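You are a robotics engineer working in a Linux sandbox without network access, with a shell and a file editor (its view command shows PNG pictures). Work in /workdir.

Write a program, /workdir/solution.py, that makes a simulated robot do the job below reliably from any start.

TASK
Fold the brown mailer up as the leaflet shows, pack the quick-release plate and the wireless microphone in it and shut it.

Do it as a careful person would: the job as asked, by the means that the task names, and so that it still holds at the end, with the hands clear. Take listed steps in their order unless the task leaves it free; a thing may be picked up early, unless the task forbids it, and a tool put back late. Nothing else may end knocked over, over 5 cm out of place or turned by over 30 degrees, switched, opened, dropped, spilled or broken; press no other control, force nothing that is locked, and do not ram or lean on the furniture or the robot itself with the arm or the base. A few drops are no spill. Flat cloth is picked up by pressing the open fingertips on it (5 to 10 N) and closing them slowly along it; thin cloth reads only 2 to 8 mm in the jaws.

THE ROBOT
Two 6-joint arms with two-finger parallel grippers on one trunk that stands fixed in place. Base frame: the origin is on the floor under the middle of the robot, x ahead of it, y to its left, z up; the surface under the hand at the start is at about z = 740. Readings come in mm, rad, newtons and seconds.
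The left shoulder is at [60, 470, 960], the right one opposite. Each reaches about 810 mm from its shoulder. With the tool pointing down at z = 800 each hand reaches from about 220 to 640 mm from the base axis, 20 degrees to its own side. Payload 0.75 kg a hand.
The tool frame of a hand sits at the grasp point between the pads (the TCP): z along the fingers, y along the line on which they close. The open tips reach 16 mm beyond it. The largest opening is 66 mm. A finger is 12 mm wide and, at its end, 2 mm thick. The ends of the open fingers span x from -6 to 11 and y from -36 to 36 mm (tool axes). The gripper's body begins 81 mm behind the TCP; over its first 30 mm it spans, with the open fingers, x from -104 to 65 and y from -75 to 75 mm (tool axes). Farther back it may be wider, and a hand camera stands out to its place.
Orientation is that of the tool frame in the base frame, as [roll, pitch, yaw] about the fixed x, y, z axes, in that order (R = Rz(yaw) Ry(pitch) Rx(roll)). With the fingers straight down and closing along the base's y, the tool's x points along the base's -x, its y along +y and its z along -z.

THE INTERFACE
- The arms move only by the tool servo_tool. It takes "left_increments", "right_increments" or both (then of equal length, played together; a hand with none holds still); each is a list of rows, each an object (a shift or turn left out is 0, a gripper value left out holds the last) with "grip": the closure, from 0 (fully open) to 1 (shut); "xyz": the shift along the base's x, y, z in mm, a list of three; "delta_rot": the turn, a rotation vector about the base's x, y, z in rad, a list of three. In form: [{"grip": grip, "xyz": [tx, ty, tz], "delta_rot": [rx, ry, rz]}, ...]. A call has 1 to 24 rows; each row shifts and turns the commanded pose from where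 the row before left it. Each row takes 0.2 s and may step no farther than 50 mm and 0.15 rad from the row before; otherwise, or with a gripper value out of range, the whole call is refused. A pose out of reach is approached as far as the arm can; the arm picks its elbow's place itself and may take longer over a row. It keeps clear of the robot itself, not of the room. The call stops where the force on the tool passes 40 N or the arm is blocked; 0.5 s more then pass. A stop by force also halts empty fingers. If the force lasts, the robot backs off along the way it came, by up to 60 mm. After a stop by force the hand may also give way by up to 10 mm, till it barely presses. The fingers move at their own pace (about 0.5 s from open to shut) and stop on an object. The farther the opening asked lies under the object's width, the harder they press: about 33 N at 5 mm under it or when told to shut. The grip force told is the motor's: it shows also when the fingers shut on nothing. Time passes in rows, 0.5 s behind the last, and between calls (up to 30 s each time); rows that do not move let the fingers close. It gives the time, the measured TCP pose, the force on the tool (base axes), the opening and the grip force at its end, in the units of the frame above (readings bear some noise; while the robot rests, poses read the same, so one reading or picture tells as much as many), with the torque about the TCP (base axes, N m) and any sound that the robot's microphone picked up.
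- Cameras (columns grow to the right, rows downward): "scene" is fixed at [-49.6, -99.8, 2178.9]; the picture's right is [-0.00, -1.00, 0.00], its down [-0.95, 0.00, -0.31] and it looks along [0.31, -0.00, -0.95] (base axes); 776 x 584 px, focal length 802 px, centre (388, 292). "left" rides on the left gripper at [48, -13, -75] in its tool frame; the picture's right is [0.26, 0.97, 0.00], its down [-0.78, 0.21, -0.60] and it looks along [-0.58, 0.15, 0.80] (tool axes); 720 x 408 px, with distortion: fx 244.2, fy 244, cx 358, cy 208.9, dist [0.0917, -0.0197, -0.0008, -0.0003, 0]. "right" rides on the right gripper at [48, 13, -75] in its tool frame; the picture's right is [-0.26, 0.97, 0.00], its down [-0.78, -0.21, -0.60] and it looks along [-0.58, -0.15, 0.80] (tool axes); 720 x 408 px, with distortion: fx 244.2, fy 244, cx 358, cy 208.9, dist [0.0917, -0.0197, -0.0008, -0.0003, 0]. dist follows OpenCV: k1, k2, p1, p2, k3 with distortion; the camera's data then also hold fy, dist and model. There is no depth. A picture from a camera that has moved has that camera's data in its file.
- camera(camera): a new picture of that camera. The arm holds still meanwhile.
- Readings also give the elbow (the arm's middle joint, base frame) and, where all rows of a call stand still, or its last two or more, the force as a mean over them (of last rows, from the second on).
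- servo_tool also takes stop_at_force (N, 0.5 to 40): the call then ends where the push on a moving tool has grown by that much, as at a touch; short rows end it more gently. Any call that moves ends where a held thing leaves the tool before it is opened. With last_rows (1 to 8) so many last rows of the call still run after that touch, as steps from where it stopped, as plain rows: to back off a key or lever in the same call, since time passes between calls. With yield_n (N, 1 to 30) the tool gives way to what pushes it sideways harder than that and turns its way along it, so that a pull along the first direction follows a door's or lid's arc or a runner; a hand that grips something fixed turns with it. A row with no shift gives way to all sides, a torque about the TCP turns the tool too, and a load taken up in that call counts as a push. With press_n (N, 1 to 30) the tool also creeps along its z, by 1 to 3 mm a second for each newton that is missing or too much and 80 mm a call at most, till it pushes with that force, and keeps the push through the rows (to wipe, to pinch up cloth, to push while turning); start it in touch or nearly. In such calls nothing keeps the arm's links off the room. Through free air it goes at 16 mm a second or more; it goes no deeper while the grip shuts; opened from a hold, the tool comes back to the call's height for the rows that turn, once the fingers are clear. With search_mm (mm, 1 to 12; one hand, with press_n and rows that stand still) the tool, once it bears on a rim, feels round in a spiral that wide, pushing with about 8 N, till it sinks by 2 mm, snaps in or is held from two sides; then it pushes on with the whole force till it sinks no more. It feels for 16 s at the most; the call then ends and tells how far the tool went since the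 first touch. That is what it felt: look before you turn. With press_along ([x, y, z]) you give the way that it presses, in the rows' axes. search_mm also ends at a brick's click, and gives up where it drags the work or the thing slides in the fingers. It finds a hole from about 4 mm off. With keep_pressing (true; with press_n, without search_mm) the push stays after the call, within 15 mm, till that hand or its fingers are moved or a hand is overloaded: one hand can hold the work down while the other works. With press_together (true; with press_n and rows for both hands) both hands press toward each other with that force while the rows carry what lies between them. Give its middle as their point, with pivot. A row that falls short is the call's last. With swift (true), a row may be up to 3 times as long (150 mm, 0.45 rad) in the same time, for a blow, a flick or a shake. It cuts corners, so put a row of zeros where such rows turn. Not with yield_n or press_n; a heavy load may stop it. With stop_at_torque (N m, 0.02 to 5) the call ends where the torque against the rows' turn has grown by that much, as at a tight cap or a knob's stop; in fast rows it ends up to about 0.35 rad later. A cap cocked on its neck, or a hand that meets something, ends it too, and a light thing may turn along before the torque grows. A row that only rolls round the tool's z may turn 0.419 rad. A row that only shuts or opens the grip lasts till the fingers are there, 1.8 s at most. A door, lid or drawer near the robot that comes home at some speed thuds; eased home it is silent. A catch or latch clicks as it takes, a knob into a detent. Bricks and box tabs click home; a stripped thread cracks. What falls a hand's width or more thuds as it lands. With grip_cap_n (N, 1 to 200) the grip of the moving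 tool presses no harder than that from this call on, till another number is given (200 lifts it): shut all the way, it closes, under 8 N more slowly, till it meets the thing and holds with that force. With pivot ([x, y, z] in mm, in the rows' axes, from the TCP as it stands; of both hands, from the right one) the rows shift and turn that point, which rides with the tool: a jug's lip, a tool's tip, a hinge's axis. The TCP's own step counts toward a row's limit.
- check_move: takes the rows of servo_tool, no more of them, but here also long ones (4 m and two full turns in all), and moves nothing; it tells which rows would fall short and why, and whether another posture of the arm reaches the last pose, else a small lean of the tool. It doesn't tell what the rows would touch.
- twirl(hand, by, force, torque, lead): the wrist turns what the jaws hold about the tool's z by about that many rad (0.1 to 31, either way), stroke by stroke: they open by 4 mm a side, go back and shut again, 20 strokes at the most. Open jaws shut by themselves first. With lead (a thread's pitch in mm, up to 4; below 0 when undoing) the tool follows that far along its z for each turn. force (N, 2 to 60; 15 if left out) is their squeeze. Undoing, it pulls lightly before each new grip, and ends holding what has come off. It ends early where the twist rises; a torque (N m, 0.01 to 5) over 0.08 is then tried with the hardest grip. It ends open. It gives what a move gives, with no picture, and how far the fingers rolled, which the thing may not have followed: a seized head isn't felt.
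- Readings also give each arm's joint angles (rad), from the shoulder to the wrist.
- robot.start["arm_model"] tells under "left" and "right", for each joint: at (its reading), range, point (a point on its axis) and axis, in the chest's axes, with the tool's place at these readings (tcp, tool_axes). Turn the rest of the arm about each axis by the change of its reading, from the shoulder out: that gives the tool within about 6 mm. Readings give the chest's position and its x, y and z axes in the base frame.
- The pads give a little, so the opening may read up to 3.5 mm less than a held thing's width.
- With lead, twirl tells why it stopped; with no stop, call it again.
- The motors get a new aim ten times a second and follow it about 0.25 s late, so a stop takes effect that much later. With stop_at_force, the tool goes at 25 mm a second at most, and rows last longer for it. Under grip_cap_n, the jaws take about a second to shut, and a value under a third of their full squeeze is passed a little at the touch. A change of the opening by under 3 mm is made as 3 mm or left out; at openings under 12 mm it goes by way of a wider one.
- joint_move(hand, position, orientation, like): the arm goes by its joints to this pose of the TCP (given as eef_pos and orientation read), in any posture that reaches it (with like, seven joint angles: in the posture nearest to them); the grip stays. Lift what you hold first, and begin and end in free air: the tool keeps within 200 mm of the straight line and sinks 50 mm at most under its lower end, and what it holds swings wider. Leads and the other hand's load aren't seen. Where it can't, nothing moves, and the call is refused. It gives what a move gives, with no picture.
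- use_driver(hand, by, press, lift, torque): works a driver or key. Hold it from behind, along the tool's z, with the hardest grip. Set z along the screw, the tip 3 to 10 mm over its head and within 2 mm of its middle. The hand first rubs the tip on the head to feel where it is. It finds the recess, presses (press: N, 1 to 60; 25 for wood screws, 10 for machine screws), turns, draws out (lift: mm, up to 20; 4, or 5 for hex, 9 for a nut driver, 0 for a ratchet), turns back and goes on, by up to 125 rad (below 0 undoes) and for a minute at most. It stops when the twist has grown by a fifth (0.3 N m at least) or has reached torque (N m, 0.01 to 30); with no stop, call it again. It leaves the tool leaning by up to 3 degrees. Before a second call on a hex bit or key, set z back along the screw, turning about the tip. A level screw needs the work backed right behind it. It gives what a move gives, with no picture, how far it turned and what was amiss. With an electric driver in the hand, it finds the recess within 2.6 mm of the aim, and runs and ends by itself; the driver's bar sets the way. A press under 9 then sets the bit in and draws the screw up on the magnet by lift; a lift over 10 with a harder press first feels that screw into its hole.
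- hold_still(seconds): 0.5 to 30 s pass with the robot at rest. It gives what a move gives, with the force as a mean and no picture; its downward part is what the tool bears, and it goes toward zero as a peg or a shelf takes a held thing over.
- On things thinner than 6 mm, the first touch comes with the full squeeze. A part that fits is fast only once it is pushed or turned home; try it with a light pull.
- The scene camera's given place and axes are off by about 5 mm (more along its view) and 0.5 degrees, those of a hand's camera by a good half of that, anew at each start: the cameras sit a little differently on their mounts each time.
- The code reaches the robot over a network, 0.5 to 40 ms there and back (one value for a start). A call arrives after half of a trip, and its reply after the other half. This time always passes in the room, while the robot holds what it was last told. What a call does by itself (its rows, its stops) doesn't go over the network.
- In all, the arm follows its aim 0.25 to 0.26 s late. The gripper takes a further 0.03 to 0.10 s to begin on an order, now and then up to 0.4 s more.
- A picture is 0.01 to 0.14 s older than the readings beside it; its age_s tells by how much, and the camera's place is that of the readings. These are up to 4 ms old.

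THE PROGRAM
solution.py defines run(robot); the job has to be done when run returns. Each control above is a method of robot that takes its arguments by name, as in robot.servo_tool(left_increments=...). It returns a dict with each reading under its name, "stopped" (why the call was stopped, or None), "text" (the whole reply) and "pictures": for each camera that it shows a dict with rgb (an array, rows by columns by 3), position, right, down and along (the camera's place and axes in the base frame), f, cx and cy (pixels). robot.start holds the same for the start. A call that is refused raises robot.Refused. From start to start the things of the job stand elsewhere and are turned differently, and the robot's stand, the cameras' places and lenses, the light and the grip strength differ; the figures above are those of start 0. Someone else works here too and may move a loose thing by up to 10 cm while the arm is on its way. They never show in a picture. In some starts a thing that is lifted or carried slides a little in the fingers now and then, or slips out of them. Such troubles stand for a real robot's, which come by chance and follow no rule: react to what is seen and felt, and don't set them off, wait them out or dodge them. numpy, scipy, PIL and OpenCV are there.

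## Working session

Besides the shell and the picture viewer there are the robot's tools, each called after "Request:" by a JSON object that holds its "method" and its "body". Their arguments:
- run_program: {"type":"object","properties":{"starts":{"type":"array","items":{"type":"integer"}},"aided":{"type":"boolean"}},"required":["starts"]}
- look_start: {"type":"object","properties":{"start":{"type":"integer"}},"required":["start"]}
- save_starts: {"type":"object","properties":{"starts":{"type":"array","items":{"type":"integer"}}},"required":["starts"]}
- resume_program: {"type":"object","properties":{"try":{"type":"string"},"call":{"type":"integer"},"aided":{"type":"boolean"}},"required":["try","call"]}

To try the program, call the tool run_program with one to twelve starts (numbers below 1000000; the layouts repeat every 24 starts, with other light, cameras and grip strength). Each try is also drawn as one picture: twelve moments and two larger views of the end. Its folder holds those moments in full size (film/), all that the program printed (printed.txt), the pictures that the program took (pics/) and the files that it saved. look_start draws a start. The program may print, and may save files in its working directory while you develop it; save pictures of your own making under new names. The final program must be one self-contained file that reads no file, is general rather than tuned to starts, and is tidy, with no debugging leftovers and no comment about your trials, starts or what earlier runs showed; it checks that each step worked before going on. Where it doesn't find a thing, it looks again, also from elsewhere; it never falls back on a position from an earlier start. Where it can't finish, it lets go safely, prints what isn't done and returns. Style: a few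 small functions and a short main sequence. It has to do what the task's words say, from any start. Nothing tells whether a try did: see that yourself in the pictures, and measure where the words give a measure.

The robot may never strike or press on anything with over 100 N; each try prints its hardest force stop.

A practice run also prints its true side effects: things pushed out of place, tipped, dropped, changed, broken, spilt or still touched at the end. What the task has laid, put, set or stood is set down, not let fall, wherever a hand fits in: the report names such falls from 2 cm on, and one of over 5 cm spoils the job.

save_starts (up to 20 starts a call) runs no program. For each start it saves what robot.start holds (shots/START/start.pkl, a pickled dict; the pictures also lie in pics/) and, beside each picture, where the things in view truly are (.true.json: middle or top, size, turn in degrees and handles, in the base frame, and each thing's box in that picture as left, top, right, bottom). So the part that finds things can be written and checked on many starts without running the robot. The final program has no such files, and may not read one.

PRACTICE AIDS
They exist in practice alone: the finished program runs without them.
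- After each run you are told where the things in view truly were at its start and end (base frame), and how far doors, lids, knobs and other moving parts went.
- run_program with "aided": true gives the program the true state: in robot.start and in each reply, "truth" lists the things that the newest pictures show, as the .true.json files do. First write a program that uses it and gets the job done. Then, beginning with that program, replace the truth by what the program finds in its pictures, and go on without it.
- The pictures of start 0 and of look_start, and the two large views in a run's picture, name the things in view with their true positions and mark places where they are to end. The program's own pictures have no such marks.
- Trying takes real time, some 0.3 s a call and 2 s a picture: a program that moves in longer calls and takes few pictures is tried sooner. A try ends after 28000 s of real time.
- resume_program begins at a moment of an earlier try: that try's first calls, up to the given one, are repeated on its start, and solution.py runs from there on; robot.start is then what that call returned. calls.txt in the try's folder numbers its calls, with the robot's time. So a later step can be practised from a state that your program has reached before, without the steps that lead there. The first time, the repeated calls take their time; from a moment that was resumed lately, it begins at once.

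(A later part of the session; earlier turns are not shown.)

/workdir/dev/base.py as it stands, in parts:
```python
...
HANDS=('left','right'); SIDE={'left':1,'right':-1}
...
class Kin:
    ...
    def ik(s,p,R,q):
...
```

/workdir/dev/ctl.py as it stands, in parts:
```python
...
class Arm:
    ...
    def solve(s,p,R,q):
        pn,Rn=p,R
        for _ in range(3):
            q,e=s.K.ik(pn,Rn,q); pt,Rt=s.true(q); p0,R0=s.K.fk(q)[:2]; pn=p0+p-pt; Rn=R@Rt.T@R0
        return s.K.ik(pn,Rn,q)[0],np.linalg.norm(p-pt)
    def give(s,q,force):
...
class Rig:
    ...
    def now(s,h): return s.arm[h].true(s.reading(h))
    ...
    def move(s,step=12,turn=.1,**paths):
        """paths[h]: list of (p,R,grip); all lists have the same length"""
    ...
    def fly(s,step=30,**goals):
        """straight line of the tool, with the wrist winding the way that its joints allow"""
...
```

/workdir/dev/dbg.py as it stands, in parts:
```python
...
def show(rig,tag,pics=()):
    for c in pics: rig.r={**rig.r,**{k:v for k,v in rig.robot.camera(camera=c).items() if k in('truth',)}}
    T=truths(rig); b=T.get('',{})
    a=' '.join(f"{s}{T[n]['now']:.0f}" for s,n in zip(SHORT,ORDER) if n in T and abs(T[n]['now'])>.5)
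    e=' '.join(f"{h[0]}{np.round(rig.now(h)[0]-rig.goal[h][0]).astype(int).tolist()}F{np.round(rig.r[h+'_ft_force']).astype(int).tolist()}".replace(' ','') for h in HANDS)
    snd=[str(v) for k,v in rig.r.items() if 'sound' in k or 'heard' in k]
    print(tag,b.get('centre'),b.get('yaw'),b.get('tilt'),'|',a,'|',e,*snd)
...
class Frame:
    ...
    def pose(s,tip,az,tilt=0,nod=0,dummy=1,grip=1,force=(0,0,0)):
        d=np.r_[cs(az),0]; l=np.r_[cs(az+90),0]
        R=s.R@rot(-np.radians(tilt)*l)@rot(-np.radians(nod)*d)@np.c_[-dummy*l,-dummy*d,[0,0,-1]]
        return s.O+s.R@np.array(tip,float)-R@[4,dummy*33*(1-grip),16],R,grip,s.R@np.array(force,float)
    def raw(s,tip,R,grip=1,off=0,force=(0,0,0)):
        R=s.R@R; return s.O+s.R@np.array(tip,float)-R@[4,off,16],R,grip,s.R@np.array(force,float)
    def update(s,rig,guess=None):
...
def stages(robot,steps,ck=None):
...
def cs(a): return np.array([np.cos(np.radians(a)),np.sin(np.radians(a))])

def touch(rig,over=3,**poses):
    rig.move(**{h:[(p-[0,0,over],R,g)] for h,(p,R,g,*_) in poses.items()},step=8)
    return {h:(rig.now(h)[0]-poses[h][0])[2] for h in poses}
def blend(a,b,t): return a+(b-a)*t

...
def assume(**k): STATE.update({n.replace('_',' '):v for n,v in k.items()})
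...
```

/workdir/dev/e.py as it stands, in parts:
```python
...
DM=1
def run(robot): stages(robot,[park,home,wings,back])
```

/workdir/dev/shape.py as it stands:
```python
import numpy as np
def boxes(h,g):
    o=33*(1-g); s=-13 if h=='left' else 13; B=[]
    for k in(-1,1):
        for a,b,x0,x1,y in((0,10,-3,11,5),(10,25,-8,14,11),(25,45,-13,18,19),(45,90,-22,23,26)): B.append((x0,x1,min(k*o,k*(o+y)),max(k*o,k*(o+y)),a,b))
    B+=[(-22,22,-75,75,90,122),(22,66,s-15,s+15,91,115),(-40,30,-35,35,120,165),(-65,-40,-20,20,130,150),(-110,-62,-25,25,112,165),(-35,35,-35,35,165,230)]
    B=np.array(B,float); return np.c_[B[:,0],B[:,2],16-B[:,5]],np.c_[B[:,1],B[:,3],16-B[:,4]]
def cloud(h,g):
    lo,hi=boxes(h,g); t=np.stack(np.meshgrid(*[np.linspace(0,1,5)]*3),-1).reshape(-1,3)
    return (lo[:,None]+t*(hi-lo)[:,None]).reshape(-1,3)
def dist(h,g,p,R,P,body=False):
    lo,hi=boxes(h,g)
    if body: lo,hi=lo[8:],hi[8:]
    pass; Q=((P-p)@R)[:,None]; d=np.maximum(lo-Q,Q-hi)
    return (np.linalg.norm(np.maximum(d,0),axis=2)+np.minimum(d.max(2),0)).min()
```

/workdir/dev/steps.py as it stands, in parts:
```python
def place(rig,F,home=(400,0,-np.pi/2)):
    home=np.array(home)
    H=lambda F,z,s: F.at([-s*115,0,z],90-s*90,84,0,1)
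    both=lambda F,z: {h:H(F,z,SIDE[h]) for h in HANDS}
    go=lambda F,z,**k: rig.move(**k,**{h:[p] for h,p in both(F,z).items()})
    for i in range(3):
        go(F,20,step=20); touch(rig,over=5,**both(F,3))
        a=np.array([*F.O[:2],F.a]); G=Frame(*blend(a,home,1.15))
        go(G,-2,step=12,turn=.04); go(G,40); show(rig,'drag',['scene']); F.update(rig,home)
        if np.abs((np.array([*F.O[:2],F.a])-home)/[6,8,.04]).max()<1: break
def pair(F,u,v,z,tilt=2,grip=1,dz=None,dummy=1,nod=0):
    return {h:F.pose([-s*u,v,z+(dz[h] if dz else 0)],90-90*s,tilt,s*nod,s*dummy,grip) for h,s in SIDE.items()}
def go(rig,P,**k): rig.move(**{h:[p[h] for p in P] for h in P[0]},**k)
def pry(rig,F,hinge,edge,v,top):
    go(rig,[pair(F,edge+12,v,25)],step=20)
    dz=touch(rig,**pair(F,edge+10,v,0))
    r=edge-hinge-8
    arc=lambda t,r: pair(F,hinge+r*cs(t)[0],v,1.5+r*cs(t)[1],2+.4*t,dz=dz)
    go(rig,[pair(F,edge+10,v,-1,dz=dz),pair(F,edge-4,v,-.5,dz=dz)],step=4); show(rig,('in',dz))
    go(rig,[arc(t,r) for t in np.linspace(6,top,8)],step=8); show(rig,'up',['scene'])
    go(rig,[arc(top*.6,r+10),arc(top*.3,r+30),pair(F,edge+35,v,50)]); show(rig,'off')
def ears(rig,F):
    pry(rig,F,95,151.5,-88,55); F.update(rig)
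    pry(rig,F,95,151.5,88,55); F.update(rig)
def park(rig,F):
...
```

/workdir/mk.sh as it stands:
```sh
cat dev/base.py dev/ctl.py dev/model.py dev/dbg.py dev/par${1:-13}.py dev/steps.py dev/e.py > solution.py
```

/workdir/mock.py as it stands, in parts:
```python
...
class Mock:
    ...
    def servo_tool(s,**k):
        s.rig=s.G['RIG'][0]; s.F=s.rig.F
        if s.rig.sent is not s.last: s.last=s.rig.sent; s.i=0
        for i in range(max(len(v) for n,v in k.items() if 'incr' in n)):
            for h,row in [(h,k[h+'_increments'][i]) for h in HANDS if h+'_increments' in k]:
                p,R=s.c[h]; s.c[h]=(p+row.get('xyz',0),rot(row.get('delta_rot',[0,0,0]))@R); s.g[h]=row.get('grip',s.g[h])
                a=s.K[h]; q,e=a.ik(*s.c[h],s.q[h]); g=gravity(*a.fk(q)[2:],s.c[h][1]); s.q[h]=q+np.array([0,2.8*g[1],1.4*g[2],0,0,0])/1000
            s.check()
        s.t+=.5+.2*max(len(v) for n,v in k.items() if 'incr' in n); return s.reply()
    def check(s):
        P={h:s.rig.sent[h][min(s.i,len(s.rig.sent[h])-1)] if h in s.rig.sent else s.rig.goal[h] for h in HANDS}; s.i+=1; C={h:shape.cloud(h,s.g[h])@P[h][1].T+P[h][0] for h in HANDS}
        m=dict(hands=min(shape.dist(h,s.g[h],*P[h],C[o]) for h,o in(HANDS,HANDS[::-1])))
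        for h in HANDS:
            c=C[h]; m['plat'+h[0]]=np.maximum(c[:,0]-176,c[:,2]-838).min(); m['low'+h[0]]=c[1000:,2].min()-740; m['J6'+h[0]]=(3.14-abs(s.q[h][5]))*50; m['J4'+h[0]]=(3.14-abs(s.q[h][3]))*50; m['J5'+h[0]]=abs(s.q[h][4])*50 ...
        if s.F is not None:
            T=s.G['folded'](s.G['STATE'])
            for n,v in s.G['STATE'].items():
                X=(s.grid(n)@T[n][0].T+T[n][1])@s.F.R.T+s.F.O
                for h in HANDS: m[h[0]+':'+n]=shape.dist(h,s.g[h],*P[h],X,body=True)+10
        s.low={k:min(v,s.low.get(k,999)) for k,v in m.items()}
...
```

```bash
cd /workdir && python3 - <<'E'
s=open('/workdir/dev/steps.py').read()
a=s.index('def place'); b=s.index('def pair')
s=s[:a]+'''def place(rig,F,home=(400,0,-np.pi/2)):
    home=np.array(home)
    for i in range(3):
        go(rig,[pair(F,115,0,20,6)],step=20); dz=touch(rig,**pair(F,115,0,3,6))
        G=Frame(*blend(np.array([*F.O[:2],F.a]),home,1.05)); A=pair(F,115,0,3,6,dz=dz); B=pair(G,115,0,3,6,dz=dz)
        f={h:(B[h][0]-A[h][0])/max(10,np.linalg.norm(B[h][0]-A[h][0]))*4-[0,0,7] for h in HANDS}
        go(rig,[{h:(*X[h][:3],f[h]) for h in HANDS} for X in (A,B)],step=10,turn=.04); show(rig,('drag',dz))
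        go(rig,[B,pair(G,115,0,40,6)]); show(rig,'drag',['scene']); F.update(rig,home)
        if np.abs((np.array([*F.O[:2],F.a])-home)/[6,8,.04]).max()<1: break
'''+s[b:]
open('/workdir/dev/steps.py','w').write(s)
s=open('/workdir/dev/e.py').read()
s=s.replace("[park,home,wings,back])","[home,wings,back],'031_start13/park.pkl')")
open('/workdir/dev/e.py','w').write(s)
s=open('/workdir/dev/dbg.py').read()
s=s.replace("return {h:(rig.now(h)[0]-poses[h][0])[2] for h in poses}","return {h:round(float((rig.now(h)[0]-poses[h][0])[2]),1) for h in poses}")
open('/workdir/dev/dbg.py','w').write(s)
E
sh mk.sh; python3 mock.py | head -3
```

```text
no update
## home call 10 t 7.0
no update
```

Request:
{"method": "resume_program", "body": {"try": "031_start13", "call": 6, "aided": true}}

```text
start 13: the program ran to its end; ended at 73 s after 27 calls; force stops 0; side effects: none; picture: runs/032_start13/film.png
truly, at the start (base frame, mm): brown mailer middle [287.0, -17.0, 741.0], turned -85.0 degrees; quick-release plate middle [507.0, 217.0, 748.0], turned 1.0 degrees; brown mailer inside top [291.0, -17.0, 743.0], turned -85.0 degrees; wireless microphone middle [451.0, -298.0, 749.0], turned 132.0 degrees; brown mailer left back ear middle [367.0, 113.0, 741.0], turned to 0.0 degrees (shut 90.0, open 0.0); brown mailer left lid wing middle [461.0, 110.0, 741.0], turned to 0.0 degrees (shut 90.0, open 0.0); brown mailer left wall top middle [272.0, 147.0, 741.0], turned to 0.0 degrees (shut 90.0, open 0.0); brown mailer left inner wall middle [269.0, 181.0, 741.0], turned to 0.0 degrees (shut 90.0, open 0.0); brown mailer left outer wall middle [275.0, 112.0, 741.0], turned to 0.0 degrees (shut 90.0, open 0.0); brown mailer back wall middle [380.0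, -9.0, 741.0], turned to -0.0 degrees (shut 90.0, open 0.0); brown mailer lid middle [470.0, 0.0, 741.0], turned to -0.0 degrees (shut 90.0, open 0.0); brown mailer left front ear middle [184.0, 97.0, 741.0], turned to -0.0 degrees (shut 90.0, open 0.0); brown mailer tuck flap middle [558.0, 7.0, 741.0], turned to -0.0 degrees (shut 90.0, open 0.0); brown mailer right inner wall middle [305.0, -215.0, 741.0], turned to 0.0 degrees (shut 90.0, open 0.0); brown mailer right wall top middle [302.0, -181.0, 741.0], turned to 0.0 degrees (shut 90.0, open 0.0); brown mailer right outer wall middle [298.0, -147.0, 741.0], turned to 0.0 degrees (shut 90.0, open 0.0)
truly, at the end (base frame, mm): brown mailer middle [352.0, -1.0, 742.0], turned -90.0 degrees; quick-release plate middle [404.0, 432.0, 748.0], turned 90.0 degrees; brown mailer inside top [356.0, -1.0, 743.0], turned -90.0 degrees; wireless microphone middle [401.0, -432.0, 749.0], turned 91.0 degrees; brown mailer left inner wall middle [351.0, 198.0, 742.0], turned to -0.0 degrees (shut 90.0, open 0.0); brown mailer left wall top middle [351.0, 164.0, 742.0], turned to 0.1 degrees (shut 90.0, open 0.0); brown mailer right inner wall middle [354.0, -200.0, 742.0], turned to -0.0 degrees (shut 90.0, open 0.0); brown mailer right wall top middle [354.0, -166.0, 742.0], turned to 0.1 degrees (shut 90.0, open 0.0); brown mailer right back ear middle [445.0, -122.0, 742.0], turned to 0.0 degrees (shut 90.0, open 0.0); brown mailer left front ear middle [260.0, 121.0, 742.0], turned to 0.4 degrees (shut 90.0, open 0.0); brown mailer left outer wall middle [351.0, 129.0, 742.0], turned to 0.3 degrees (shut 90.0, open 0.0); brown mailer right outer wall middle [353.0, -131.0, 742.0], turned to 0.0 degrees (shut 90.0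, open 0.0); brown mailer right lid wing middle [539.0, -110.0, 743.0], turned to 3.7 degrees (shut 90.0, open 0.0); brown mailer right front ear middle [262.0, -124.0, 742.0], turned to 0.1 degrees (shut 90.0, open 0.0); brown mailer left back ear middle [443.0, 122.0, 742.0], turned to 0.1 degrees (shut 90.0, open 0.0); brown mailer back wall middle [446.0, 0.0, 742.0], turned to -0.0 degrees (shut 90.0, open 0.0)
truly, parts that move: brown mailer left back ear turns from 90 (shut) to 0 (open) degrees: 0 at the start, 0 to 0.1 on the way, 0.1 at the end; brown mailer left lid wing turns from 90 (shut) to 0 (open) degrees: 0 at the start, 0 to 3.1 on the way, 3.1 at the end; brown mailer left wall top turns from 90 (shut) to 0 (open) degrees: 0 at the start, 0 to 0.2 on the way, 0.1 at the end; brown mailer left inner wall turns from 90 (shut) to 0 (open) degrees: 0 at the start, 0 to 0 on the way, -0 at the end; brown mailer left outer wall turns from 90 (shut) to 0 (open) degrees: 0 at the start, 0 to 0.4 on the way, 0.3 at the end; brown mailer back wall turns from 90 (shut) to 0 (open) degrees: -0 at the start, -0 to -0 on the way, -0 at the end; brown mailer lid turns from 90 (shut) to 0 (open) degrees: -0 at the start, -0.1 to -0 on the way, 0 at the end; brown mailer left front ear turns from 90 (shut) to 0 (open) degrees: -0 at the start, -0 to 0.4 on the way, 0.4 at the end
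('drag', {'left': 0.3, 'right': -1.4}) [345.0, -1.0, 741.0] -89.0 0 |  | l[0,1,0]F[-11,8,11] r[3,-1,0]F[-10,-9,9]
drag [345.0, -1.0, 742.0] -89.0 0 |  | l[-1,0,0]F[-1,2,-8] r[0,0,1]F[-1,-2,-7]
## home call 11 t 25.4
('in', {'left': 0.0, 'right': -1.2}) [345.0, -2.0, 742.0] -89.0 0 |  | l[1,3,0]F[-21,17,6] r[3,-7,1]F[-22,-18,6]
up [352.0, 0.0, 742.0] -90.0 0 | lw3 rw4 | l[1,3,-1]F[18,-11,-4] r[1,-4,1]F[18,10,-5]
off [352.0, 0.0, 742.0] -90.0 0 | lw3 rw4 | l[1,-2,2]F[-2,2,-6] r[0,-1,4]F[-3,-2,-6]
## wings call 17 t 35.7
in [352.0, -1.0, 741.0] -90.0 0 | rw2 | l[-4,1,0]F[8,-13,20] r[-1,-2,-1]F[-14,-7,6]
35 [352.0, -1.0, 741.0] -90.0 0 | rw4 | l[-4,1,0]F[0,1,16] r[-2,3,3]F[11,6,-8]
90 [352.0, -1.0, 741.0] -90.0 0 | rw4 | l[-4,1,-1]F[-4,0,16] r[-9,0,-15]F[4,2,1]
free [352.0, -1.0, 742.0] -90.0 0 | rw4 | l[-1,-2,-2]F[7,-5,-6] r[-10,0,-16]F[2,2,0]
120 [352.0, -1.0, 742.0] -90.0 0 | rw4 | l[-2,0,-2]F[8,-6,-5] r[-2,-2,-9]F[8,3,-8]
150 [352.0, -1.0, 742.0] -90.0 0 |  | l[-2,0,-2]F[6,-5,-5] r[-3,-2,-4]F[7,5,-9]
168 [352.0, -1.0, 742.0] -90.0 0 |  | l[-2,0,-2]F[5,-4,-5] r[-2,-2,-3]F[7,3,-8]
up [352.0, -1.0, 742.0] -90.0 0 | rw4 | l[-2,1,-2]F[4,-3,-4] r[-2,-2,-5]F[-6,-2,-1]
end [352.0, -1.0, 742.0] -90.0 0 | rw4 | l[-2,1,-2]F[4,-3,-4] r[-1,-1,0]F[8,3,-9]
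## back call 33 t 73.2
```

```bash
cd /workdir
cat > dev/e.py <<'E'
def home(rig,F): place(rig,F,(385,0,-np.pi/2))
def crease(rig,F,s,top,name):
    """s=1: back wall, -1: front wall"""
    H=lambda z,u=50,f=0,fv=0: F.pose([u,s*35,z],0,25,0,-1,1,(0,s*fv,-f))
    W=lambda u,r,z,g=0,force=(0,0,0): F.pose([u,s*(61.5+r),z],180,60,0,s,g,force)
    rig.fly(left=H(60,-60),right=W(175,52,50))
    rig.move(left=[H(15)],right=[W(168,52,15)],step=20); dz=touch(rig,left=H(3),right=W(168,52,1)); show(rig,('touch',dz))
    hz=3+dz['left']; dz=dz['right']+1
    rig.move(left=[H(hz,f=8)]*3,right=[W(168,52,dz+14),W(140,54,dz+10),W(100,54,dz+2.5)],step=10)
    rig.move(left=[H(hz,f=10)],right=[W(82,54,dz+4,0,(-3,0,2))],step=6); show(rig,'in2')
    def arc(th,f): return W(82,48*cs(th)[0]+6,dz+3+48*cs(th)[1],np.interp(th,[10,40],[0,.9]),(-1,-s*f*cs(th)[1],f*cs(th)[0]))
    for ths in ((6,12,22,32),np.linspace(42,top,4)):
        rig.move(right=[arc(t,min(10,t*.9)) for t in ths],left=[H(hz,f=17,fv=7*cs(t)[1]) for t in ths],step=10); assume(**{name:ths[-1]}); show(rig,ths[-1],['scene'])
    rest=.55*(top-10); assume(**{name:rest})
    p=arc(rest-8,0); rig.move(right=[arc(rest+12,10),arc(rest,0),p,(p[0]+F.R@[90,0,10],*p[1:])],left=[H(hz,f=15,fv=4),H(hz,f=8),H(hz,f=8),H(25)],step=14); show(rig,'out',['scene']); F.update(rig)
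def back1(rig,F):
    assume(back=0,lid=0,tuck=0,right_wing=0,left_wing=0); crease(rig,F,1,65,'back')
def back2(rig,F):
    assume(back=30,lid=0,tuck=0,right_wing=0,left_wing=0)
    H=lambda z,u=30,f=0,fv=0: F.pose([u,-15,z],0,15,0,-1,1,(0,fv,-f))
    def W(th,gap,ft=0,fr=0,d=24,off=1.5):
        phi=np.interp(th,[20,45,90,130,150,168],[26,14,0,-18,-30,-42])
        rad=np.r_[0,cs(th)]; n=np.r_[0,cs(th+90)]; u=np.array([1.,0,0]); out=cs(phi)[0]*u+cs(phi)[1]*n
        R=np.c_[rad,np.cross(-out,rad),-out]
        return F.raw([87.3+d,61.5,1.5]+136*rad-off*n,R,1-gap/66,-np.sign(R[:,1]@n)*gap/2,ft*n-fr*rad)
    rig.fly(left=H(20),right=W(30,66,d=90,off=20))
    rig.move(left=[H(3),H(3,f=14)],right=[W(30,66,d=60,off=20),W(30,66,off=20)],step=16); show(rig,'in',['right'])
    assume(back=90)
    rig.move(right=[W(32,50),W(40,25,3.7),W(50,0,3.7)]+[W(t,0,3.7,max(0,t-60)/3) for t in (60,75,90)],left=[H(3,f=14,fv=2)]*6,step=14); show(rig,90,['scene'])
    rig.move(left=[H(3),H(30),F.pose([-230,-30,60],0,10,0,-1)],step=25); show(rig,'free')
    for ths in ((100,110,120),(130,140,150),(158,164,168)):
        rig.move(right=[W(t,np.interp(t,[140,160],[0,24]),3.7,np.interp(t,[110,160],[10,0])) for t in ths],step=14); assume(back=ths[-1]); show(rig,ths[-1],['scene'] if ths[-1]==168 else [])
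    assume(back=90)
    rig.move(right=[W(t,np.interp(t,[140,160],[0,24]),np.interp(t,[86,100],[0,3.7]),np.interp(t,[86,100,110,160],[0,10,10,0])) for t in (164,158,150,140,130,120,110,100,86)],step=14); show(rig,'up')
    p=W(86,0); rig.move(right=[(p[0],p[1],.5),(p[0]-70*p[1][:,2],p[1],.5)]); show(rig,'end',['scene']); F.update(rig)
def run(robot): stages(robot,[home,ears,back1,back2],'031_start13/park.pkl')
E
sh mk.sh; python3 mock.py | grep -v update
```

```text
## home call 10 t 7.800000000000001
## ears call 20 t 26.8
('touch', {'left': -14.5, 'right': -12.1}) {'J6l': 4, 'lowr': 7} [0.4 0.9 3.1] [1.4 1.  2.4]
in2 {'J6l': 4, 'lowr': 0} [0.4 0.9 3.1] [1.4 0.9 2.6]
32 {'J6l': 4, 'lowr': 6} [0.4 0.8 3.1] [1.5 1.  2.5]
65.0 {'J6l': 4, 'lowr': 7} [0.4 0.8 3.1] [1.5 0.9 2.5]
out {'J6l': 4, 'lowr': 7} [0.4 0.9 3.1] [1.4 1.  2.4]
## back1 call 29 t 46.49999999999999
in {'J6l': 4, 'lowr': 19} [0.2 0.9 3.1] [1.7 1.  1.9]
90 {'J6l': 4, 'lowr': 16} [0.2 0.9 3.1] [1.8 1.4 0.6]
free {'J6l': 4} [0.2 0.7 3.1] [1.8 1.4 0.6]
120 {'J6l': 4, 'lowr': 20} [0.2 0.7 3.1] [1.6 1.4 0.1]
150 {'J6l': 4} [0.2 0.7 3.1] [ 1.5  1.1 -0.4]
168 {'J6l': 4} [0.2 0.7 3.1] [ 1.5  0.8 -0.7]
up {'J6l': 4, 'lowr': 20} [0.2 0.7 3.1] [1.9 1.4 0.7]
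end {'J6l': 4} [0.2 0.7 3.1] [1.7 1.5 0.6]
## back2 call 38 t 69.8
time 70 calls 33
```

```bash
cd /workdir && python3 - <<'E'
s=open('/workdir/dev/ctl.py').read()
s=s.replace("return s.K.ik(pn,Rn,q)[0],np.linalg.norm(p-pt)","return s.K.ik(pn,Rn,q)")
open('/workdir/dev/ctl.py','w').write(s)
s=open('/workdir/mock.py').read()
s=s.replace("        s.t+=.5+.2*max","        for h in HANDS: s.q[h]=s.rig.arm[h].q\n        s.t+=.5+.2*max")
s=s.replace("P={h:s.rig.sent","""for h in HANDS: s.q[h]=s.rig.arm[h].solve(*s.rig.sent[h][min(s.i,len(s.rig.sent[h])-1)],s.q[h])[0] if h in s.rig.sent and 0 else s.q[h]
        P={h:s.rig.sent""".split('\n')[1].strip())
open('/workdir/mock.py','w').write(s)
E
sh mk.sh; python3 mock.py | grep -v update
```

```text
## home call 10 t 7.6000000000000005
## ears call 20 t 25.600000000000005
('touch', {'left': -3.0, 'right': -3.0}) {'J6l': 20, 'lowr': 7} [ 0.3  0.9 -2.5] [1.4 1.  2.4]
in2 {'lowr': 9} [ 0.3  0.9 -2.5] [1.4 0.9 2.6]
32 {'lowr': 15} [ 0.3  0.9 -2.5] [1.4 0.9 2.5]
65.0 {'lowr': 16} [ 0.3  0.9 -2.5] [1.5 0.9 2.5]
out {'lowr': 16} [ 0.3  0.9 -2.5] [1.4 1.  2.4]
## back1 call 29 t 44.3
90 {'lowr': 16} [ 0.2  0.9 -2.3] [1.8 1.4 0.6]
120 {'lowr': 20} [ 0.2  0.7 -2.7] [1.6 1.4 0.1]
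up {'lowr': 20} [ 0.2  0.7 -2.7] [1.9 1.4 0.7]
## back2 call 38 t 66.0
time 66 calls 33
```

Request:
{"method": "resume_program", "body": {"try": "031_start13", "call": 6, "aided": true}}

```text
start 13: the program ran to its end; ended at 90 s after 42 calls; force stops 0; side effects: none; picture: runs/033_start13/film.png
truly, at the start (base frame, mm): brown mailer middle [287.0, -17.0, 741.0], turned -85.0 degrees; quick-release plate middle [507.0, 217.0, 748.0], turned 1.0 degrees; brown mailer inside top [291.0, -17.0, 743.0], turned -85.0 degrees; wireless microphone middle [451.0, -298.0, 749.0], turned 132.0 degrees; brown mailer left back ear middle [367.0, 113.0, 741.0], turned to 0.0 degrees (shut 90.0, open 0.0); brown mailer left lid wing middle [461.0, 110.0, 741.0], turned to 0.0 degrees (shut 90.0, open 0.0); brown mailer left wall top middle [272.0, 147.0, 741.0], turned to 0.0 degrees (shut 90.0, open 0.0); brown mailer left inner wall middle [269.0, 181.0, 741.0], turned to 0.0 degrees (shut 90.0, open 0.0); brown mailer left outer wall middle [275.0, 112.0, 741.0], turned to 0.0 degrees (shut 90.0, open 0.0); brown mailer back wall middle [380.0, -9.0, 741.0], turned to -0.0 degrees (shut 90.0, open 0.0); brown mailer lid middle [470.0, 0.0, 741.0], turned to -0.0 degrees (shut 90.0, open 0.0); brown mailer left front ear middle [184.0, 97.0, 741.0], turned to -0.0 degrees (shut 90.0, open 0.0); brown mailer tuck flap middle [558.0, 7.0, 741.0], turned to -0.0 degrees (shut 90.0, open 0.0); brown mailer right inner wall middle [305.0, -215.0, 741.0], turned to 0.0 degrees (shut 90.0, open 0.0); brown mailer right wall top middle [302.0, -181.0, 741.0], turned to 0.0 degrees (shut 90.0, open 0.0); brown mailer right outer wall middle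 [298.0, -147.0, 741.0], turned to 0.0 degrees (shut 90.0, open 0.0)
truly, at the end (base frame, mm): brown mailer middle [385.0, 29.0, 742.0], turned -98.0 degrees; quick-release plate middle [404.0, 432.0, 748.0], turned 90.0 degrees; brown mailer inside top [389.0, 28.0, 743.0], turned -98.0 degrees; brown mailer left inner wall middle [413.0, 226.0, 742.0], turned to 0.0 degrees (shut 90.0, open 0.0); brown mailer left wall top middle [408.0, 192.0, 742.0], turned to 0.2 degrees (shut 90.0, open 0.0); brown mailer left outer wall middle [403.0, 158.0, 742.0], turned to 0.4 degrees (shut 90.0, open 0.0); brown mailer right back ear middle [455.0, -102.0, 761.0], turned to 26.1 degrees (shut 90.0, open 0.0); brown mailer left front ear middle [311.0, 160.0, 753.0], turned to 24.6 degrees (shut 90.0, open 0.0); brown mailer right inner wall middle [357.0, -168.0, 742.0], turned to 0.1 degrees (shut 90.0, open 0.0); brown mailer right wall top middle [362.0, -134.0, 742.0], turned to 0.3 degrees (shut 90.0, open 0.0); brown mailer right outer wall middle [367.0, -100.0, 742.0], turned to 0.0 degrees (shut 90.0, open 0.0); brown mailer right lid wing middle [549.0, -106.0, 774.0], turned to 0.6 degrees (shut 90.0, open 0.0); brown mailer left back ear middle [489.0, 136.0, 760.0], turned to 23.3 degrees (shut 90.0, open 0.0); brown mailer right front ear middle [278.0, -78.0, 751.0], turned to 19.7 degrees (shut 90.0, open 0.0); brown mailer back wall middle [476.0, 16.0, 750.0], turned to 15.5 degrees (shut 90.0, open 0.0); brown mailer lid middle [564.0, 4.0, 773.0], turned to -0.9 degrees (shut 90.0, open 0.0)
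truly, parts that move: brown mailer left back ear turns from 90 (shut) to 0 (open) degrees: 0 at the start, 0 to 55.8 on the way, 23.3 at the end; brown mailer left lid wing turns from 90 (shut) to 0 (open) degrees: 0 at the start, 0 to 0.1 on the way, 0.1 at the end; brown mailer left wall top turns from 90 (shut) to 0 (open) degrees: 0 at the start, 0 to 0.3 on the way, 0.2 at the end; brown mailer left inner wall turns from 90 (shut) to 0 (open) degrees: 0 at the start, 0 to 0 on the way, 0 at the end; brown mailer left outer wall turns from 90 (shut) to 0 (open) degrees: 0 at the start, 0 to 1.4 on the way, 0.4 at the end; brown mailer back wall turns from 90 (shut) to 0 (open) degrees: -0 at the start, -0 to 45.6 on the way, 15.5 at the end; brown mailer lid turns from 90 (shut) to 0 (open) degrees: -0 at the start, -6.1 to 0.2 on the way, -0.9 at the end; brown mailer left front ear turns from 90 (shut) to 0 (open) degrees: -0 at the start, -0 to 58.8 on the way, 24.6 at the end
('drag', {'left': 0.3, 'right': -1.4}) [384.0, -1.0, 741.0] -89.0 0 |  | l[0,1,0]F[-12,8,9] r[2,-1,0]F[-12,-10,11]
drag [384.0, -1.0, 742.0] -89.0 0 |  | l[-1,-1,0]F[-1,2,-8] r[0,0,2]F[-2,-2,-6]
## home call 11 t 25.7
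('in', {'left': 0.8, 'right': -1.1}) [384.0, -1.0, 741.0] -89.0 0 |  | l[0,4,0]F[-6,11,4] r[1,-4,0]F[-7,-13,10]
up [385.0, -2.0, 742.0] -89.0 0 | lfe59 rfe60 | l[2,0,3]F[6,-4,0] r[1,-1,3]F[6,4,0]
off [383.0, -1.0, 742.0] -89.0 0 | lfe26 rfe27 | l[1,-1,-1]F[-1,2,-7] r[-1,0,1]F[-2,-2,-7]
('in', {'left': 0.3, 'right': -1.2}) [383.0, -1.0, 741.0] -89.0 0 |  | l[3,4,0]F[-14,15,7] r[4,-6,0]F[-13,-14,8]
up [384.0, -1.0, 742.0] -90.0 0 | lbe56 rbe58 | l[4,5,5]F[12,-3,0] r[4,-4,5]F[11,4,-1]
off [383.0, 6.0, 742.0] -90.0 0 | lfe26 lbe24 rbe26 | l[1,-1,1]F[-2,2,-6] r[1,1,1]F[-2,-2,-7]
## ears call 23 t 45.1
('touch', {'left': -1.0, 'right': -1.1}) [383.0, 5.0, 741.0] -90.0 0 | lfe26 lbe24 rfe27 rbe26 | l[1,-1,2]F[-8,11,6] r[1,0,2]F[-15,-8,13]
in2 [381.0, 7.0, 741.0] -89.0 0 | B6 lbe24 rfe27 rbe30 | l[-1,2,0]F[3,-2,18] r[3,-5,-3]F[-12,-14,4]
32 [382.0, 8.0, 742.0] -87.0 0 | B46 lbe24 rfe27 rbe50 lo1 L-6 | l[1,4,0]F[-10,7,17] r[-1,1,3]F[19,6,-13]
65.0 [376.0, 26.0, 744.0] -101.0 1 | B42 lbe23 rfe26 rbe38 lo1 ro-1 L-2 | l[4,2,4]F[-8,3,13] r[-8,-1,-9]F[14,1,-15]
out [385.0, 30.0, 742.0] -98.0 0 | F1 B16 lbe23 rfe26 rbe26 L-1 rw1 | l[0,-2,0]F[-2,2,-6] r[-2,1,1]F[12,4,-8]
## back1 call 35 t 66.3
in [385.0, 30.0, 741.0] -98.0 0 | F1 B16 lfe25 rfe26 rbe26 L-1 rw1 | l[-2,1,0]F[6,-6,17] r[-1,-1,-3]F[-10,-7,5]
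90 [385.0, 30.0, 741.0] -98.0 0 | F1 B16 lfe25 lbe23 rfe26 rbe26 rw1 | l[-2,1,0]F[-6,4,12] r[-10,3,-14]F[9,3,-9]
free [385.0, 29.0, 742.0] -98.0 0 | B16 lfe25 lbe23 rfe26 rbe26 rw1 | l[-2,1,-2]F[8,-6,-6] r[-11,3,-14]F[7,3,-8]
120 [385.0, 29.0, 742.0] -98.0 0 | F1 B16 lfe25 lbe23 rfe26 rbe26 | l[-2,2,-1]F[7,-5,-6] r[-1,-3,-11]F[7,3,-9]
150 [385.0, 29.0, 742.0] -98.0 0 | F1 B16 lfe25 lbe23 rfe26 rbe26 | l[-3,3,-1]F[6,-4,-4] r[-1,-3,-4]F[7,5,-9]
168 [385.0, 29.0, 741.0] -98.0 0 | F1 B16 lfe25 lbe23 rfe10 rbe26 | l[-3,3,-1]F[4,-2,-5] r[-2,-2,-2]F[6,3,-7]
up [385.0, 29.0, 742.0] -98.0 0 | B16 lfe25 lbe23 rbe26 L-1 rw1 | l[-3,3,-1]F[4,-2,-4] r[-1,-1,-2]F[-8,-4,4]
end [385.0, 29.0, 742.0] -98.0 0 | B16 lfe25 lbe23 rfe20 rbe26 L-1 rw1 | l[-3,3,0]F[3,-2,-5] r[-1,0,0]F[8,3,-9]
## back2 call 48 t 89.9
```

```bash
cd /workdir && python3 - <<'E'
s=open('dev/e.py').read()
s=s.replace("H=lambda z,u=50,f=0,fv=0: F.pose([u,s*35,z],0,25,0","H=lambda z,u=70,f=0,fv=0: F.pose([u,s*35,z],0,30,0")
s=s.replace("W=lambda u,r,z,g=0,force=(0,0,0): F.pose([u,s*(61.5+r),z],180,60,0,s,g,force)","W=lambda u,r,z,g=0,force=(0,0,0),az=0: F.pose([u,s*(61.5+r),z],180+s*az,60,0,s,g,force)")
s=s.replace("np.interp(th,[10,40],[0,.9]),(-1,-s*f*cs(th)[1],f*cs(th)[0]))","0,(-1,-s*f*cs(th)[1],f*cs(th)[0]),th*.5)")
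s=s.replace("for ths in ((6,12,22,32),np.linspace(42,top,4)):","for ths in ((6,12,22),np.linspace(30,top,3)):").replace("crease(rig,F,1,65,'back')","crease(rig,F,1,45,'back')")
s=s.replace("W(30,66,d=90,off=20)","W(18,66,d=90,off=10)").replace("[W(30,66,d=60,off=20),W(30,66,off=20)]","[W(18,66,d=60,off=18),W(18,66,off=22)]").replace("[W(32,50),W(40,25,3.7),W(50,0,3.7)]","[W(22,60,2,off=12),W(36,30,3.7,off=6),W(50,0,3.7)]").replace("assume(back=30,","assume(back=18,")
s=s.replace("[home,ears,back1,back2],'031_start13/park.pkl'","[back1,back2],'033_start13/ears.pkl'")
open('dev/e.py','w').write(s)
E
sh mk.sh; python3 mock.py | grep -v update
```

```text
('touch', {'left': -3.0, 'right': -3.0}) {'J6l': 11, 'lowr': 7} [ 0.5  0.8 -2.6] [1.4 1.  2.4]
in2 {'lowr': 9} [ 0.5  0.8 -2.6] [1.4 0.9 2.6]
22 {'lowr': 15} [ 0.5  0.8 -2.6] [1.2 1.1 2.7]
out {'lowr': 19} [ 0.4  0.8 -2.5] [1.3 1.1 2.5]
## back1 call 32 t 18.5
in {'lowr': 16} [ 0.2  0.9 -2.3] [1.5 0.9 2.3]
90 {'lowr': 16} [ 0.2  0.9 -2.3] [1.9 1.4 0.6]
120 {'lowr': 20} [ 0.2  0.7 -2.7] [1.7 1.4 0.1]
up {'lowr': 20} [ 0.2  0.7 -2.7] [1.9 1.4 0.7]
## back2 call 41 t 40.199999999999996
time 40 calls 19
```

Request:
{"method": "resume_program", "body": {"try": "033_start13", "call": 23, "aided": true}}

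```text
start 13: the program ran to its end; ended at 91 s after 25 calls; force stops 0; side effects: none; picture: runs/034_start13/film.png
truly, at the start (base frame, mm): brown mailer middle [287.0, -17.0, 741.0], turned -85.0 degrees; quick-release plate middle [507.0, 217.0, 748.0], turned 1.0 degrees; brown mailer inside top [291.0, -17.0, 743.0], turned -85.0 degrees; wireless microphone middle [451.0, -298.0, 749.0], turned 132.0 degrees; brown mailer left back ear middle [367.0, 113.0, 741.0], turned to 0.0 degrees (shut 90.0, open 0.0); brown mailer left lid wing middle [461.0, 110.0, 741.0], turned to 0.0 degrees (shut 90.0, open 0.0); brown mailer left wall top middle [272.0, 147.0, 741.0], turned to 0.0 degrees (shut 90.0, open 0.0); brown mailer left inner wall middle [269.0, 181.0, 741.0], turned to 0.0 degrees (shut 90.0, open 0.0); brown mailer left outer wall middle [275.0, 112.0, 741.0], turned to 0.0 degrees (shut 90.0, open 0.0); brown mailer back wall middle [380.0, -9.0, 741.0], turned to -0.0 degrees (shut 90.0, open 0.0); brown mailer lid middle [470.0, 0.0, 741.0], turned to -0.0 degrees (shut 90.0, open 0.0); brown mailer left front ear middle [184.0, 97.0, 741.0], turned to -0.0 degrees (shut 90.0, open 0.0); brown mailer tuck flap middle [558.0, 7.0, 741.0], turned to -0.0 degrees (shut 90.0, open 0.0); brown mailer right inner wall middle [305.0, -215.0, 741.0], turned to 0.0 degrees (shut 90.0, open 0.0); brown mailer right wall top middle [302.0, -181.0, 741.0], turned to 0.0 degrees (shut 90.0, open 0.0); brown mailer right outer wall middle [298.0, -147.0, 741.0], turned to 0.0 degrees (shut 90.0, open 0.0)
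truly, at the end (base frame, mm): brown mailer middle [358.0, 15.0, 741.0], turned -103.0 degrees; quick-release plate middle [404.0, 432.0, 748.0], turned 90.0 degrees; brown mailer inside top [362.0, 14.0, 743.0], turned -103.0 degrees; wireless microphone middle [401.0, -432.0, 749.0], turned 91.0 degrees; brown mailer right lid wing middle [442.0, -117.0, 843.0], turned to -11.6 degrees (shut 90.0, open 0.0); brown mailer left inner wall middle [402.0, 209.0, 742.0], turned to 0.1 degrees (shut 90.0, open 0.0); brown mailer left wall top middle [394.0, 176.0, 742.0], turned to 0.7 degrees (shut 90.0, open 0.0); brown mailer left front ear middle [295.0, 152.0, 753.0], turned to 25.5 degrees (shut 90.0, open 0.0); brown mailer right back ear middle [407.0, -119.0, 770.0], turned to 25.2 degrees (shut 90.0, open 0.0); brown mailer left outer wall middle [387.0, 142.0, 742.0], turned to 0.2 degrees (shut 90.0, open 0.0); brown mailer lid middle [462.0, -8.0, 842.0], turned to 53.9 degrees (shut 90.0, open 0.0); brown mailer left back ear middle [460.0, 115.0, 769.0], turned to 23.4 degrees (shut 90.0, open 0.0); brown mailer tuck flap middle [456.0, -7.0, 929.0], turned to -0.9 degrees (shut 90.0, open 0.0); brown mailer right wall top middle [322.0, -146.0, 742.0], turned to 0.2 degrees (shut 90.0, open 0.0); brown mailer right inner wall middle [315.0, -179.0, 742.0], turned to -0.2 degrees (shut 90.0, open 0.0); brown mailer right outer wall middle [330.0, -112.0, 742.0], turned to 0.1 degrees (shut 90.0, open 0.0)
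truly, parts that move: brown mailer left back ear turns from 90 (shut) to 0 (open) degrees: 0 at the start, 0 to 55.8 on the way, 23.4 at the end; brown mailer left lid wing turns from 90 (shut) to 0 (open) degrees: 0 at the start, 0 to 0.1 on the way, 0.1 at the end; brown mailer left wall top turns from 90 (shut) to 0 (open) degrees: 0 at the start, 0 to 1.3 on the way, 0.7 at the end; brown mailer left inner wall turns from 90 (shut) to 0 (open) degrees: 0 at the start, 0 to 0.1 on the way, 0.1 at the end; brown mailer left outer wall turns from 90 (shut) to 0 (open) degrees: 0 at the start, -1.2 to 7.5 on the way, 0.2 at the end; brown mailer back wall turns from 90 (shut) to 0 (open) degrees: -0 at the start, -0 to 94.9 on the way, 42.3 at the end; brown mailer lid turns from 90 (shut) to 0 (open) degrees: -0 at the start, -8.8 to 108.1 on the way, 53.9 at the end; brown mailer left front ear turns from 90 (shut) to 0 (open) degrees: -0 at the start, -0 to 58.8 on the way, 25.5 at the end
('touch', {'left': -1.0, 'right': -0.7}) [383.0, 4.0, 741.0] -89.0 0 | lfe26 lbe24 rfe27 rbe26 | l[-1,-2,2]F[-11,15,7] r[1,0,2]F[-12,-7,11]
in2 [381.0, 5.0, 741.0] -88.0 0 | B6 lbe24 rfe27 rbe30 | l[-2,0,0]F[7,-6,15] r[3,-4,-4]F[-13,-15,6]
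22 [380.0, 6.0, 741.0] -87.0 0 | B30 lbe24 rfe27 rbe33 L-1 | l[-2,1,0]F[-2,-1,19] r[-2,-1,-1]F[-15,-10,0]
45.0 [380.0, 7.0, 741.0] -87.0 0 | B51 lbe24 rfe27 rbe31 L-9 rw-18 | l[-1,1,0]F[-12,7,14] r[-3,0,-4]F[-10,-10,-2]
out [377.0, 7.0, 742.0] -88.0 0 | B19 lfe26 lbe24 rfe27 rbe26 L-2 rw-5 | l[-1,-3,2]F[3,-4,-6] r[-3,0,0]F[12,5,-8]
## back1 call 35 t 65.7
in [377.0, 7.0, 741.0] -88.0 0 | B19 lfe26 rfe27 rbe26 L-2 rw-5 | l[-3,2,-1]F[8,-9,19] r[-2,-1,-3]F[-13,-7,5]
90 [378.0, 7.0, 741.0] -89.0 0 | B88 lfe26 lbe24 rfe27 rbe26 L3 | l[-2,2,-1]F[-2,-3,16] r[-3,3,-1]F[13,6,-2]
free [377.0, 6.0, 742.0] -89.0 0 | B89 lfe26 lbe24 rbe26 L3 | l[-2,1,-3]F[8,-7,-4] r[-4,3,-1]F[10,3,0]
120 [364.0, 1.0, 743.0] -86.0 0 | lbe24 rfe27 rbe26 lo-1 lt1 ro-2 rt2 L26 rw-7 | l[-2,2,-4]F[7,-7,-5] r[11,0,7]F[13,3,3]
150 [330.0, 0.0, 742.0] -82.0 0 | lbe23 rfe27 rbe26 lt1 rt1 L84 rw-19 | l[-2,3,-4]F[6,-5,-4] r[3,1,3]F[10,4,1]
168 [320.0, -1.0, 741.0] -85.0 0 | lbe23 rfe27 rbe26 lt1 rt1 L108 rw-13 | l[-2,3,-3]F[7,-5,-4] r[5,3,10]F[8,0,4]
up [356.0, 15.0, 767.0] -103.0 14 | B42 lfe26 rbe25 lo8 lt1 L57 rw-13 T-1 | l[-2,3,-3]F[5,-4,-3] r[0,0,-2]F[-10,-3,5]
end [358.0, 15.0, 741.0] -103.0 0 | lfe26 lbe23 rbe25 lt1 L54 rw-12 T-1 | l[-2,3,-3]F[4,-3,-4] r[0,0,0]F[9,3,-8]
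## back2 call 48 t 90.6
```

```bash
cd /workdir
python3 - <<'E'
s=open('dev/steps.py').read()
s=s.replace("-88,55)","-88,36)").replace(",88,55)",",88,36)")
s=s.replace("go(rig,[arc(top*.6,r+10),arc(top*.3,r+30),pair(F,edge+35,v,50)])","go(rig,[arc(top*.6,r+12),arc(top*.3,r+30),pair(F,edge+35,v,40)])")
open('dev/steps.py','w').write(s)
s=open('dev/e.py').read()
s=s.replace("F.raw([87.3+d,61.5,1.5]+136*rad","F.raw([87.3+d,61.5-12*(1-cs(max(th-95,0))[0]),1.5+12*cs(max(th-98,0))[1]]+136*rad")
s=s.replace("max(0,t-60)/3)","max(0,t-60)*.27)").replace("[110,160],[10,0]","[110,160],[8,0]").replace("[0,10,10,0]","[0,8,8,0]").replace("(158,164,168)","(158,166,173)").replace("==168","==173").replace("(164,158,150,140,130","(166,158,150,140,130")
s=s.replace("W(140,54,dz+10),W(100,54,dz+2.5)","W(158,54,dz+4),W(100,54,dz+3)").replace("W(168,52,dz+14)","W(172,52,dz+10)").replace("crease(rig,F,1,45,'back')","crease(rig,F,1,40,'back')")
s=s.replace("def run(","""def front1(rig,F):
    assume(back=85,lid=0,tuck=0,right_wing=0,left_wing=0,front=0); crease(rig,F,-1,50,'front')
def run(""")
s=s.replace("[back1,back2],'033_start13/ears.pkl'","[ears,back1,back2,front1],'033_start13/home.pkl'")
open('dev/e.py','w').write(s)
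E
sh mk.sh; python3 mock.py | grep -v update
```

```text
## ears call 21 t 17.6
('touch', {'left': -3.0, 'right': -3.0}) {'J6l': 12, 'lowr': 7} [ 0.4  0.8 -2.5] [1.4 1.  2.4]
in2 {'lowr': 10} [ 0.4  0.8 -2.5] [1.4 0.9 2.6]
22 {'lowr': 15} [ 0.4  0.8 -2.5] [1.2 1.1 2.7]
out {'lowr': 17} [ 0.4  0.8 -2.5] [1.3 1.1 2.5]
## back1 call 30 t 36.1
in {'lowr': 16} [ 0.2  0.9 -2.3] [1.5 1.  2.3]
90 {'lowr': 16} [ 0.2  0.9 -2.3] [1.8 1.4 0.6]
## back2 call 39 t 58.20000000000001
('touch', {'left': -3.0, 'right': -3.0}) {'J6l': 11, 'lowr': 7} [ 0.5  0.6 -2.5] [ 2.   1.  -1.4]
in2 {'lowr': 10} [ 0.5  0.6 -2.5] [ 2.1  0.9 -1.3]
22 {'lowr': 15} [ 0.5  0.6 -2.5] [ 2.4  0.8 -1.3]
50.0 {'hands': 13, 'platr': 19, 'J4r': 14} [ 0.5  0.6 -2.5] [ 2.8  0.8 -1.4]
out {'hands': 16, 'platr': 19} [ 0.5  0.6 -2.5] [ 2.1  1.  -1.4]
## front1 call 47 t 73.8
time 74 calls 37
```

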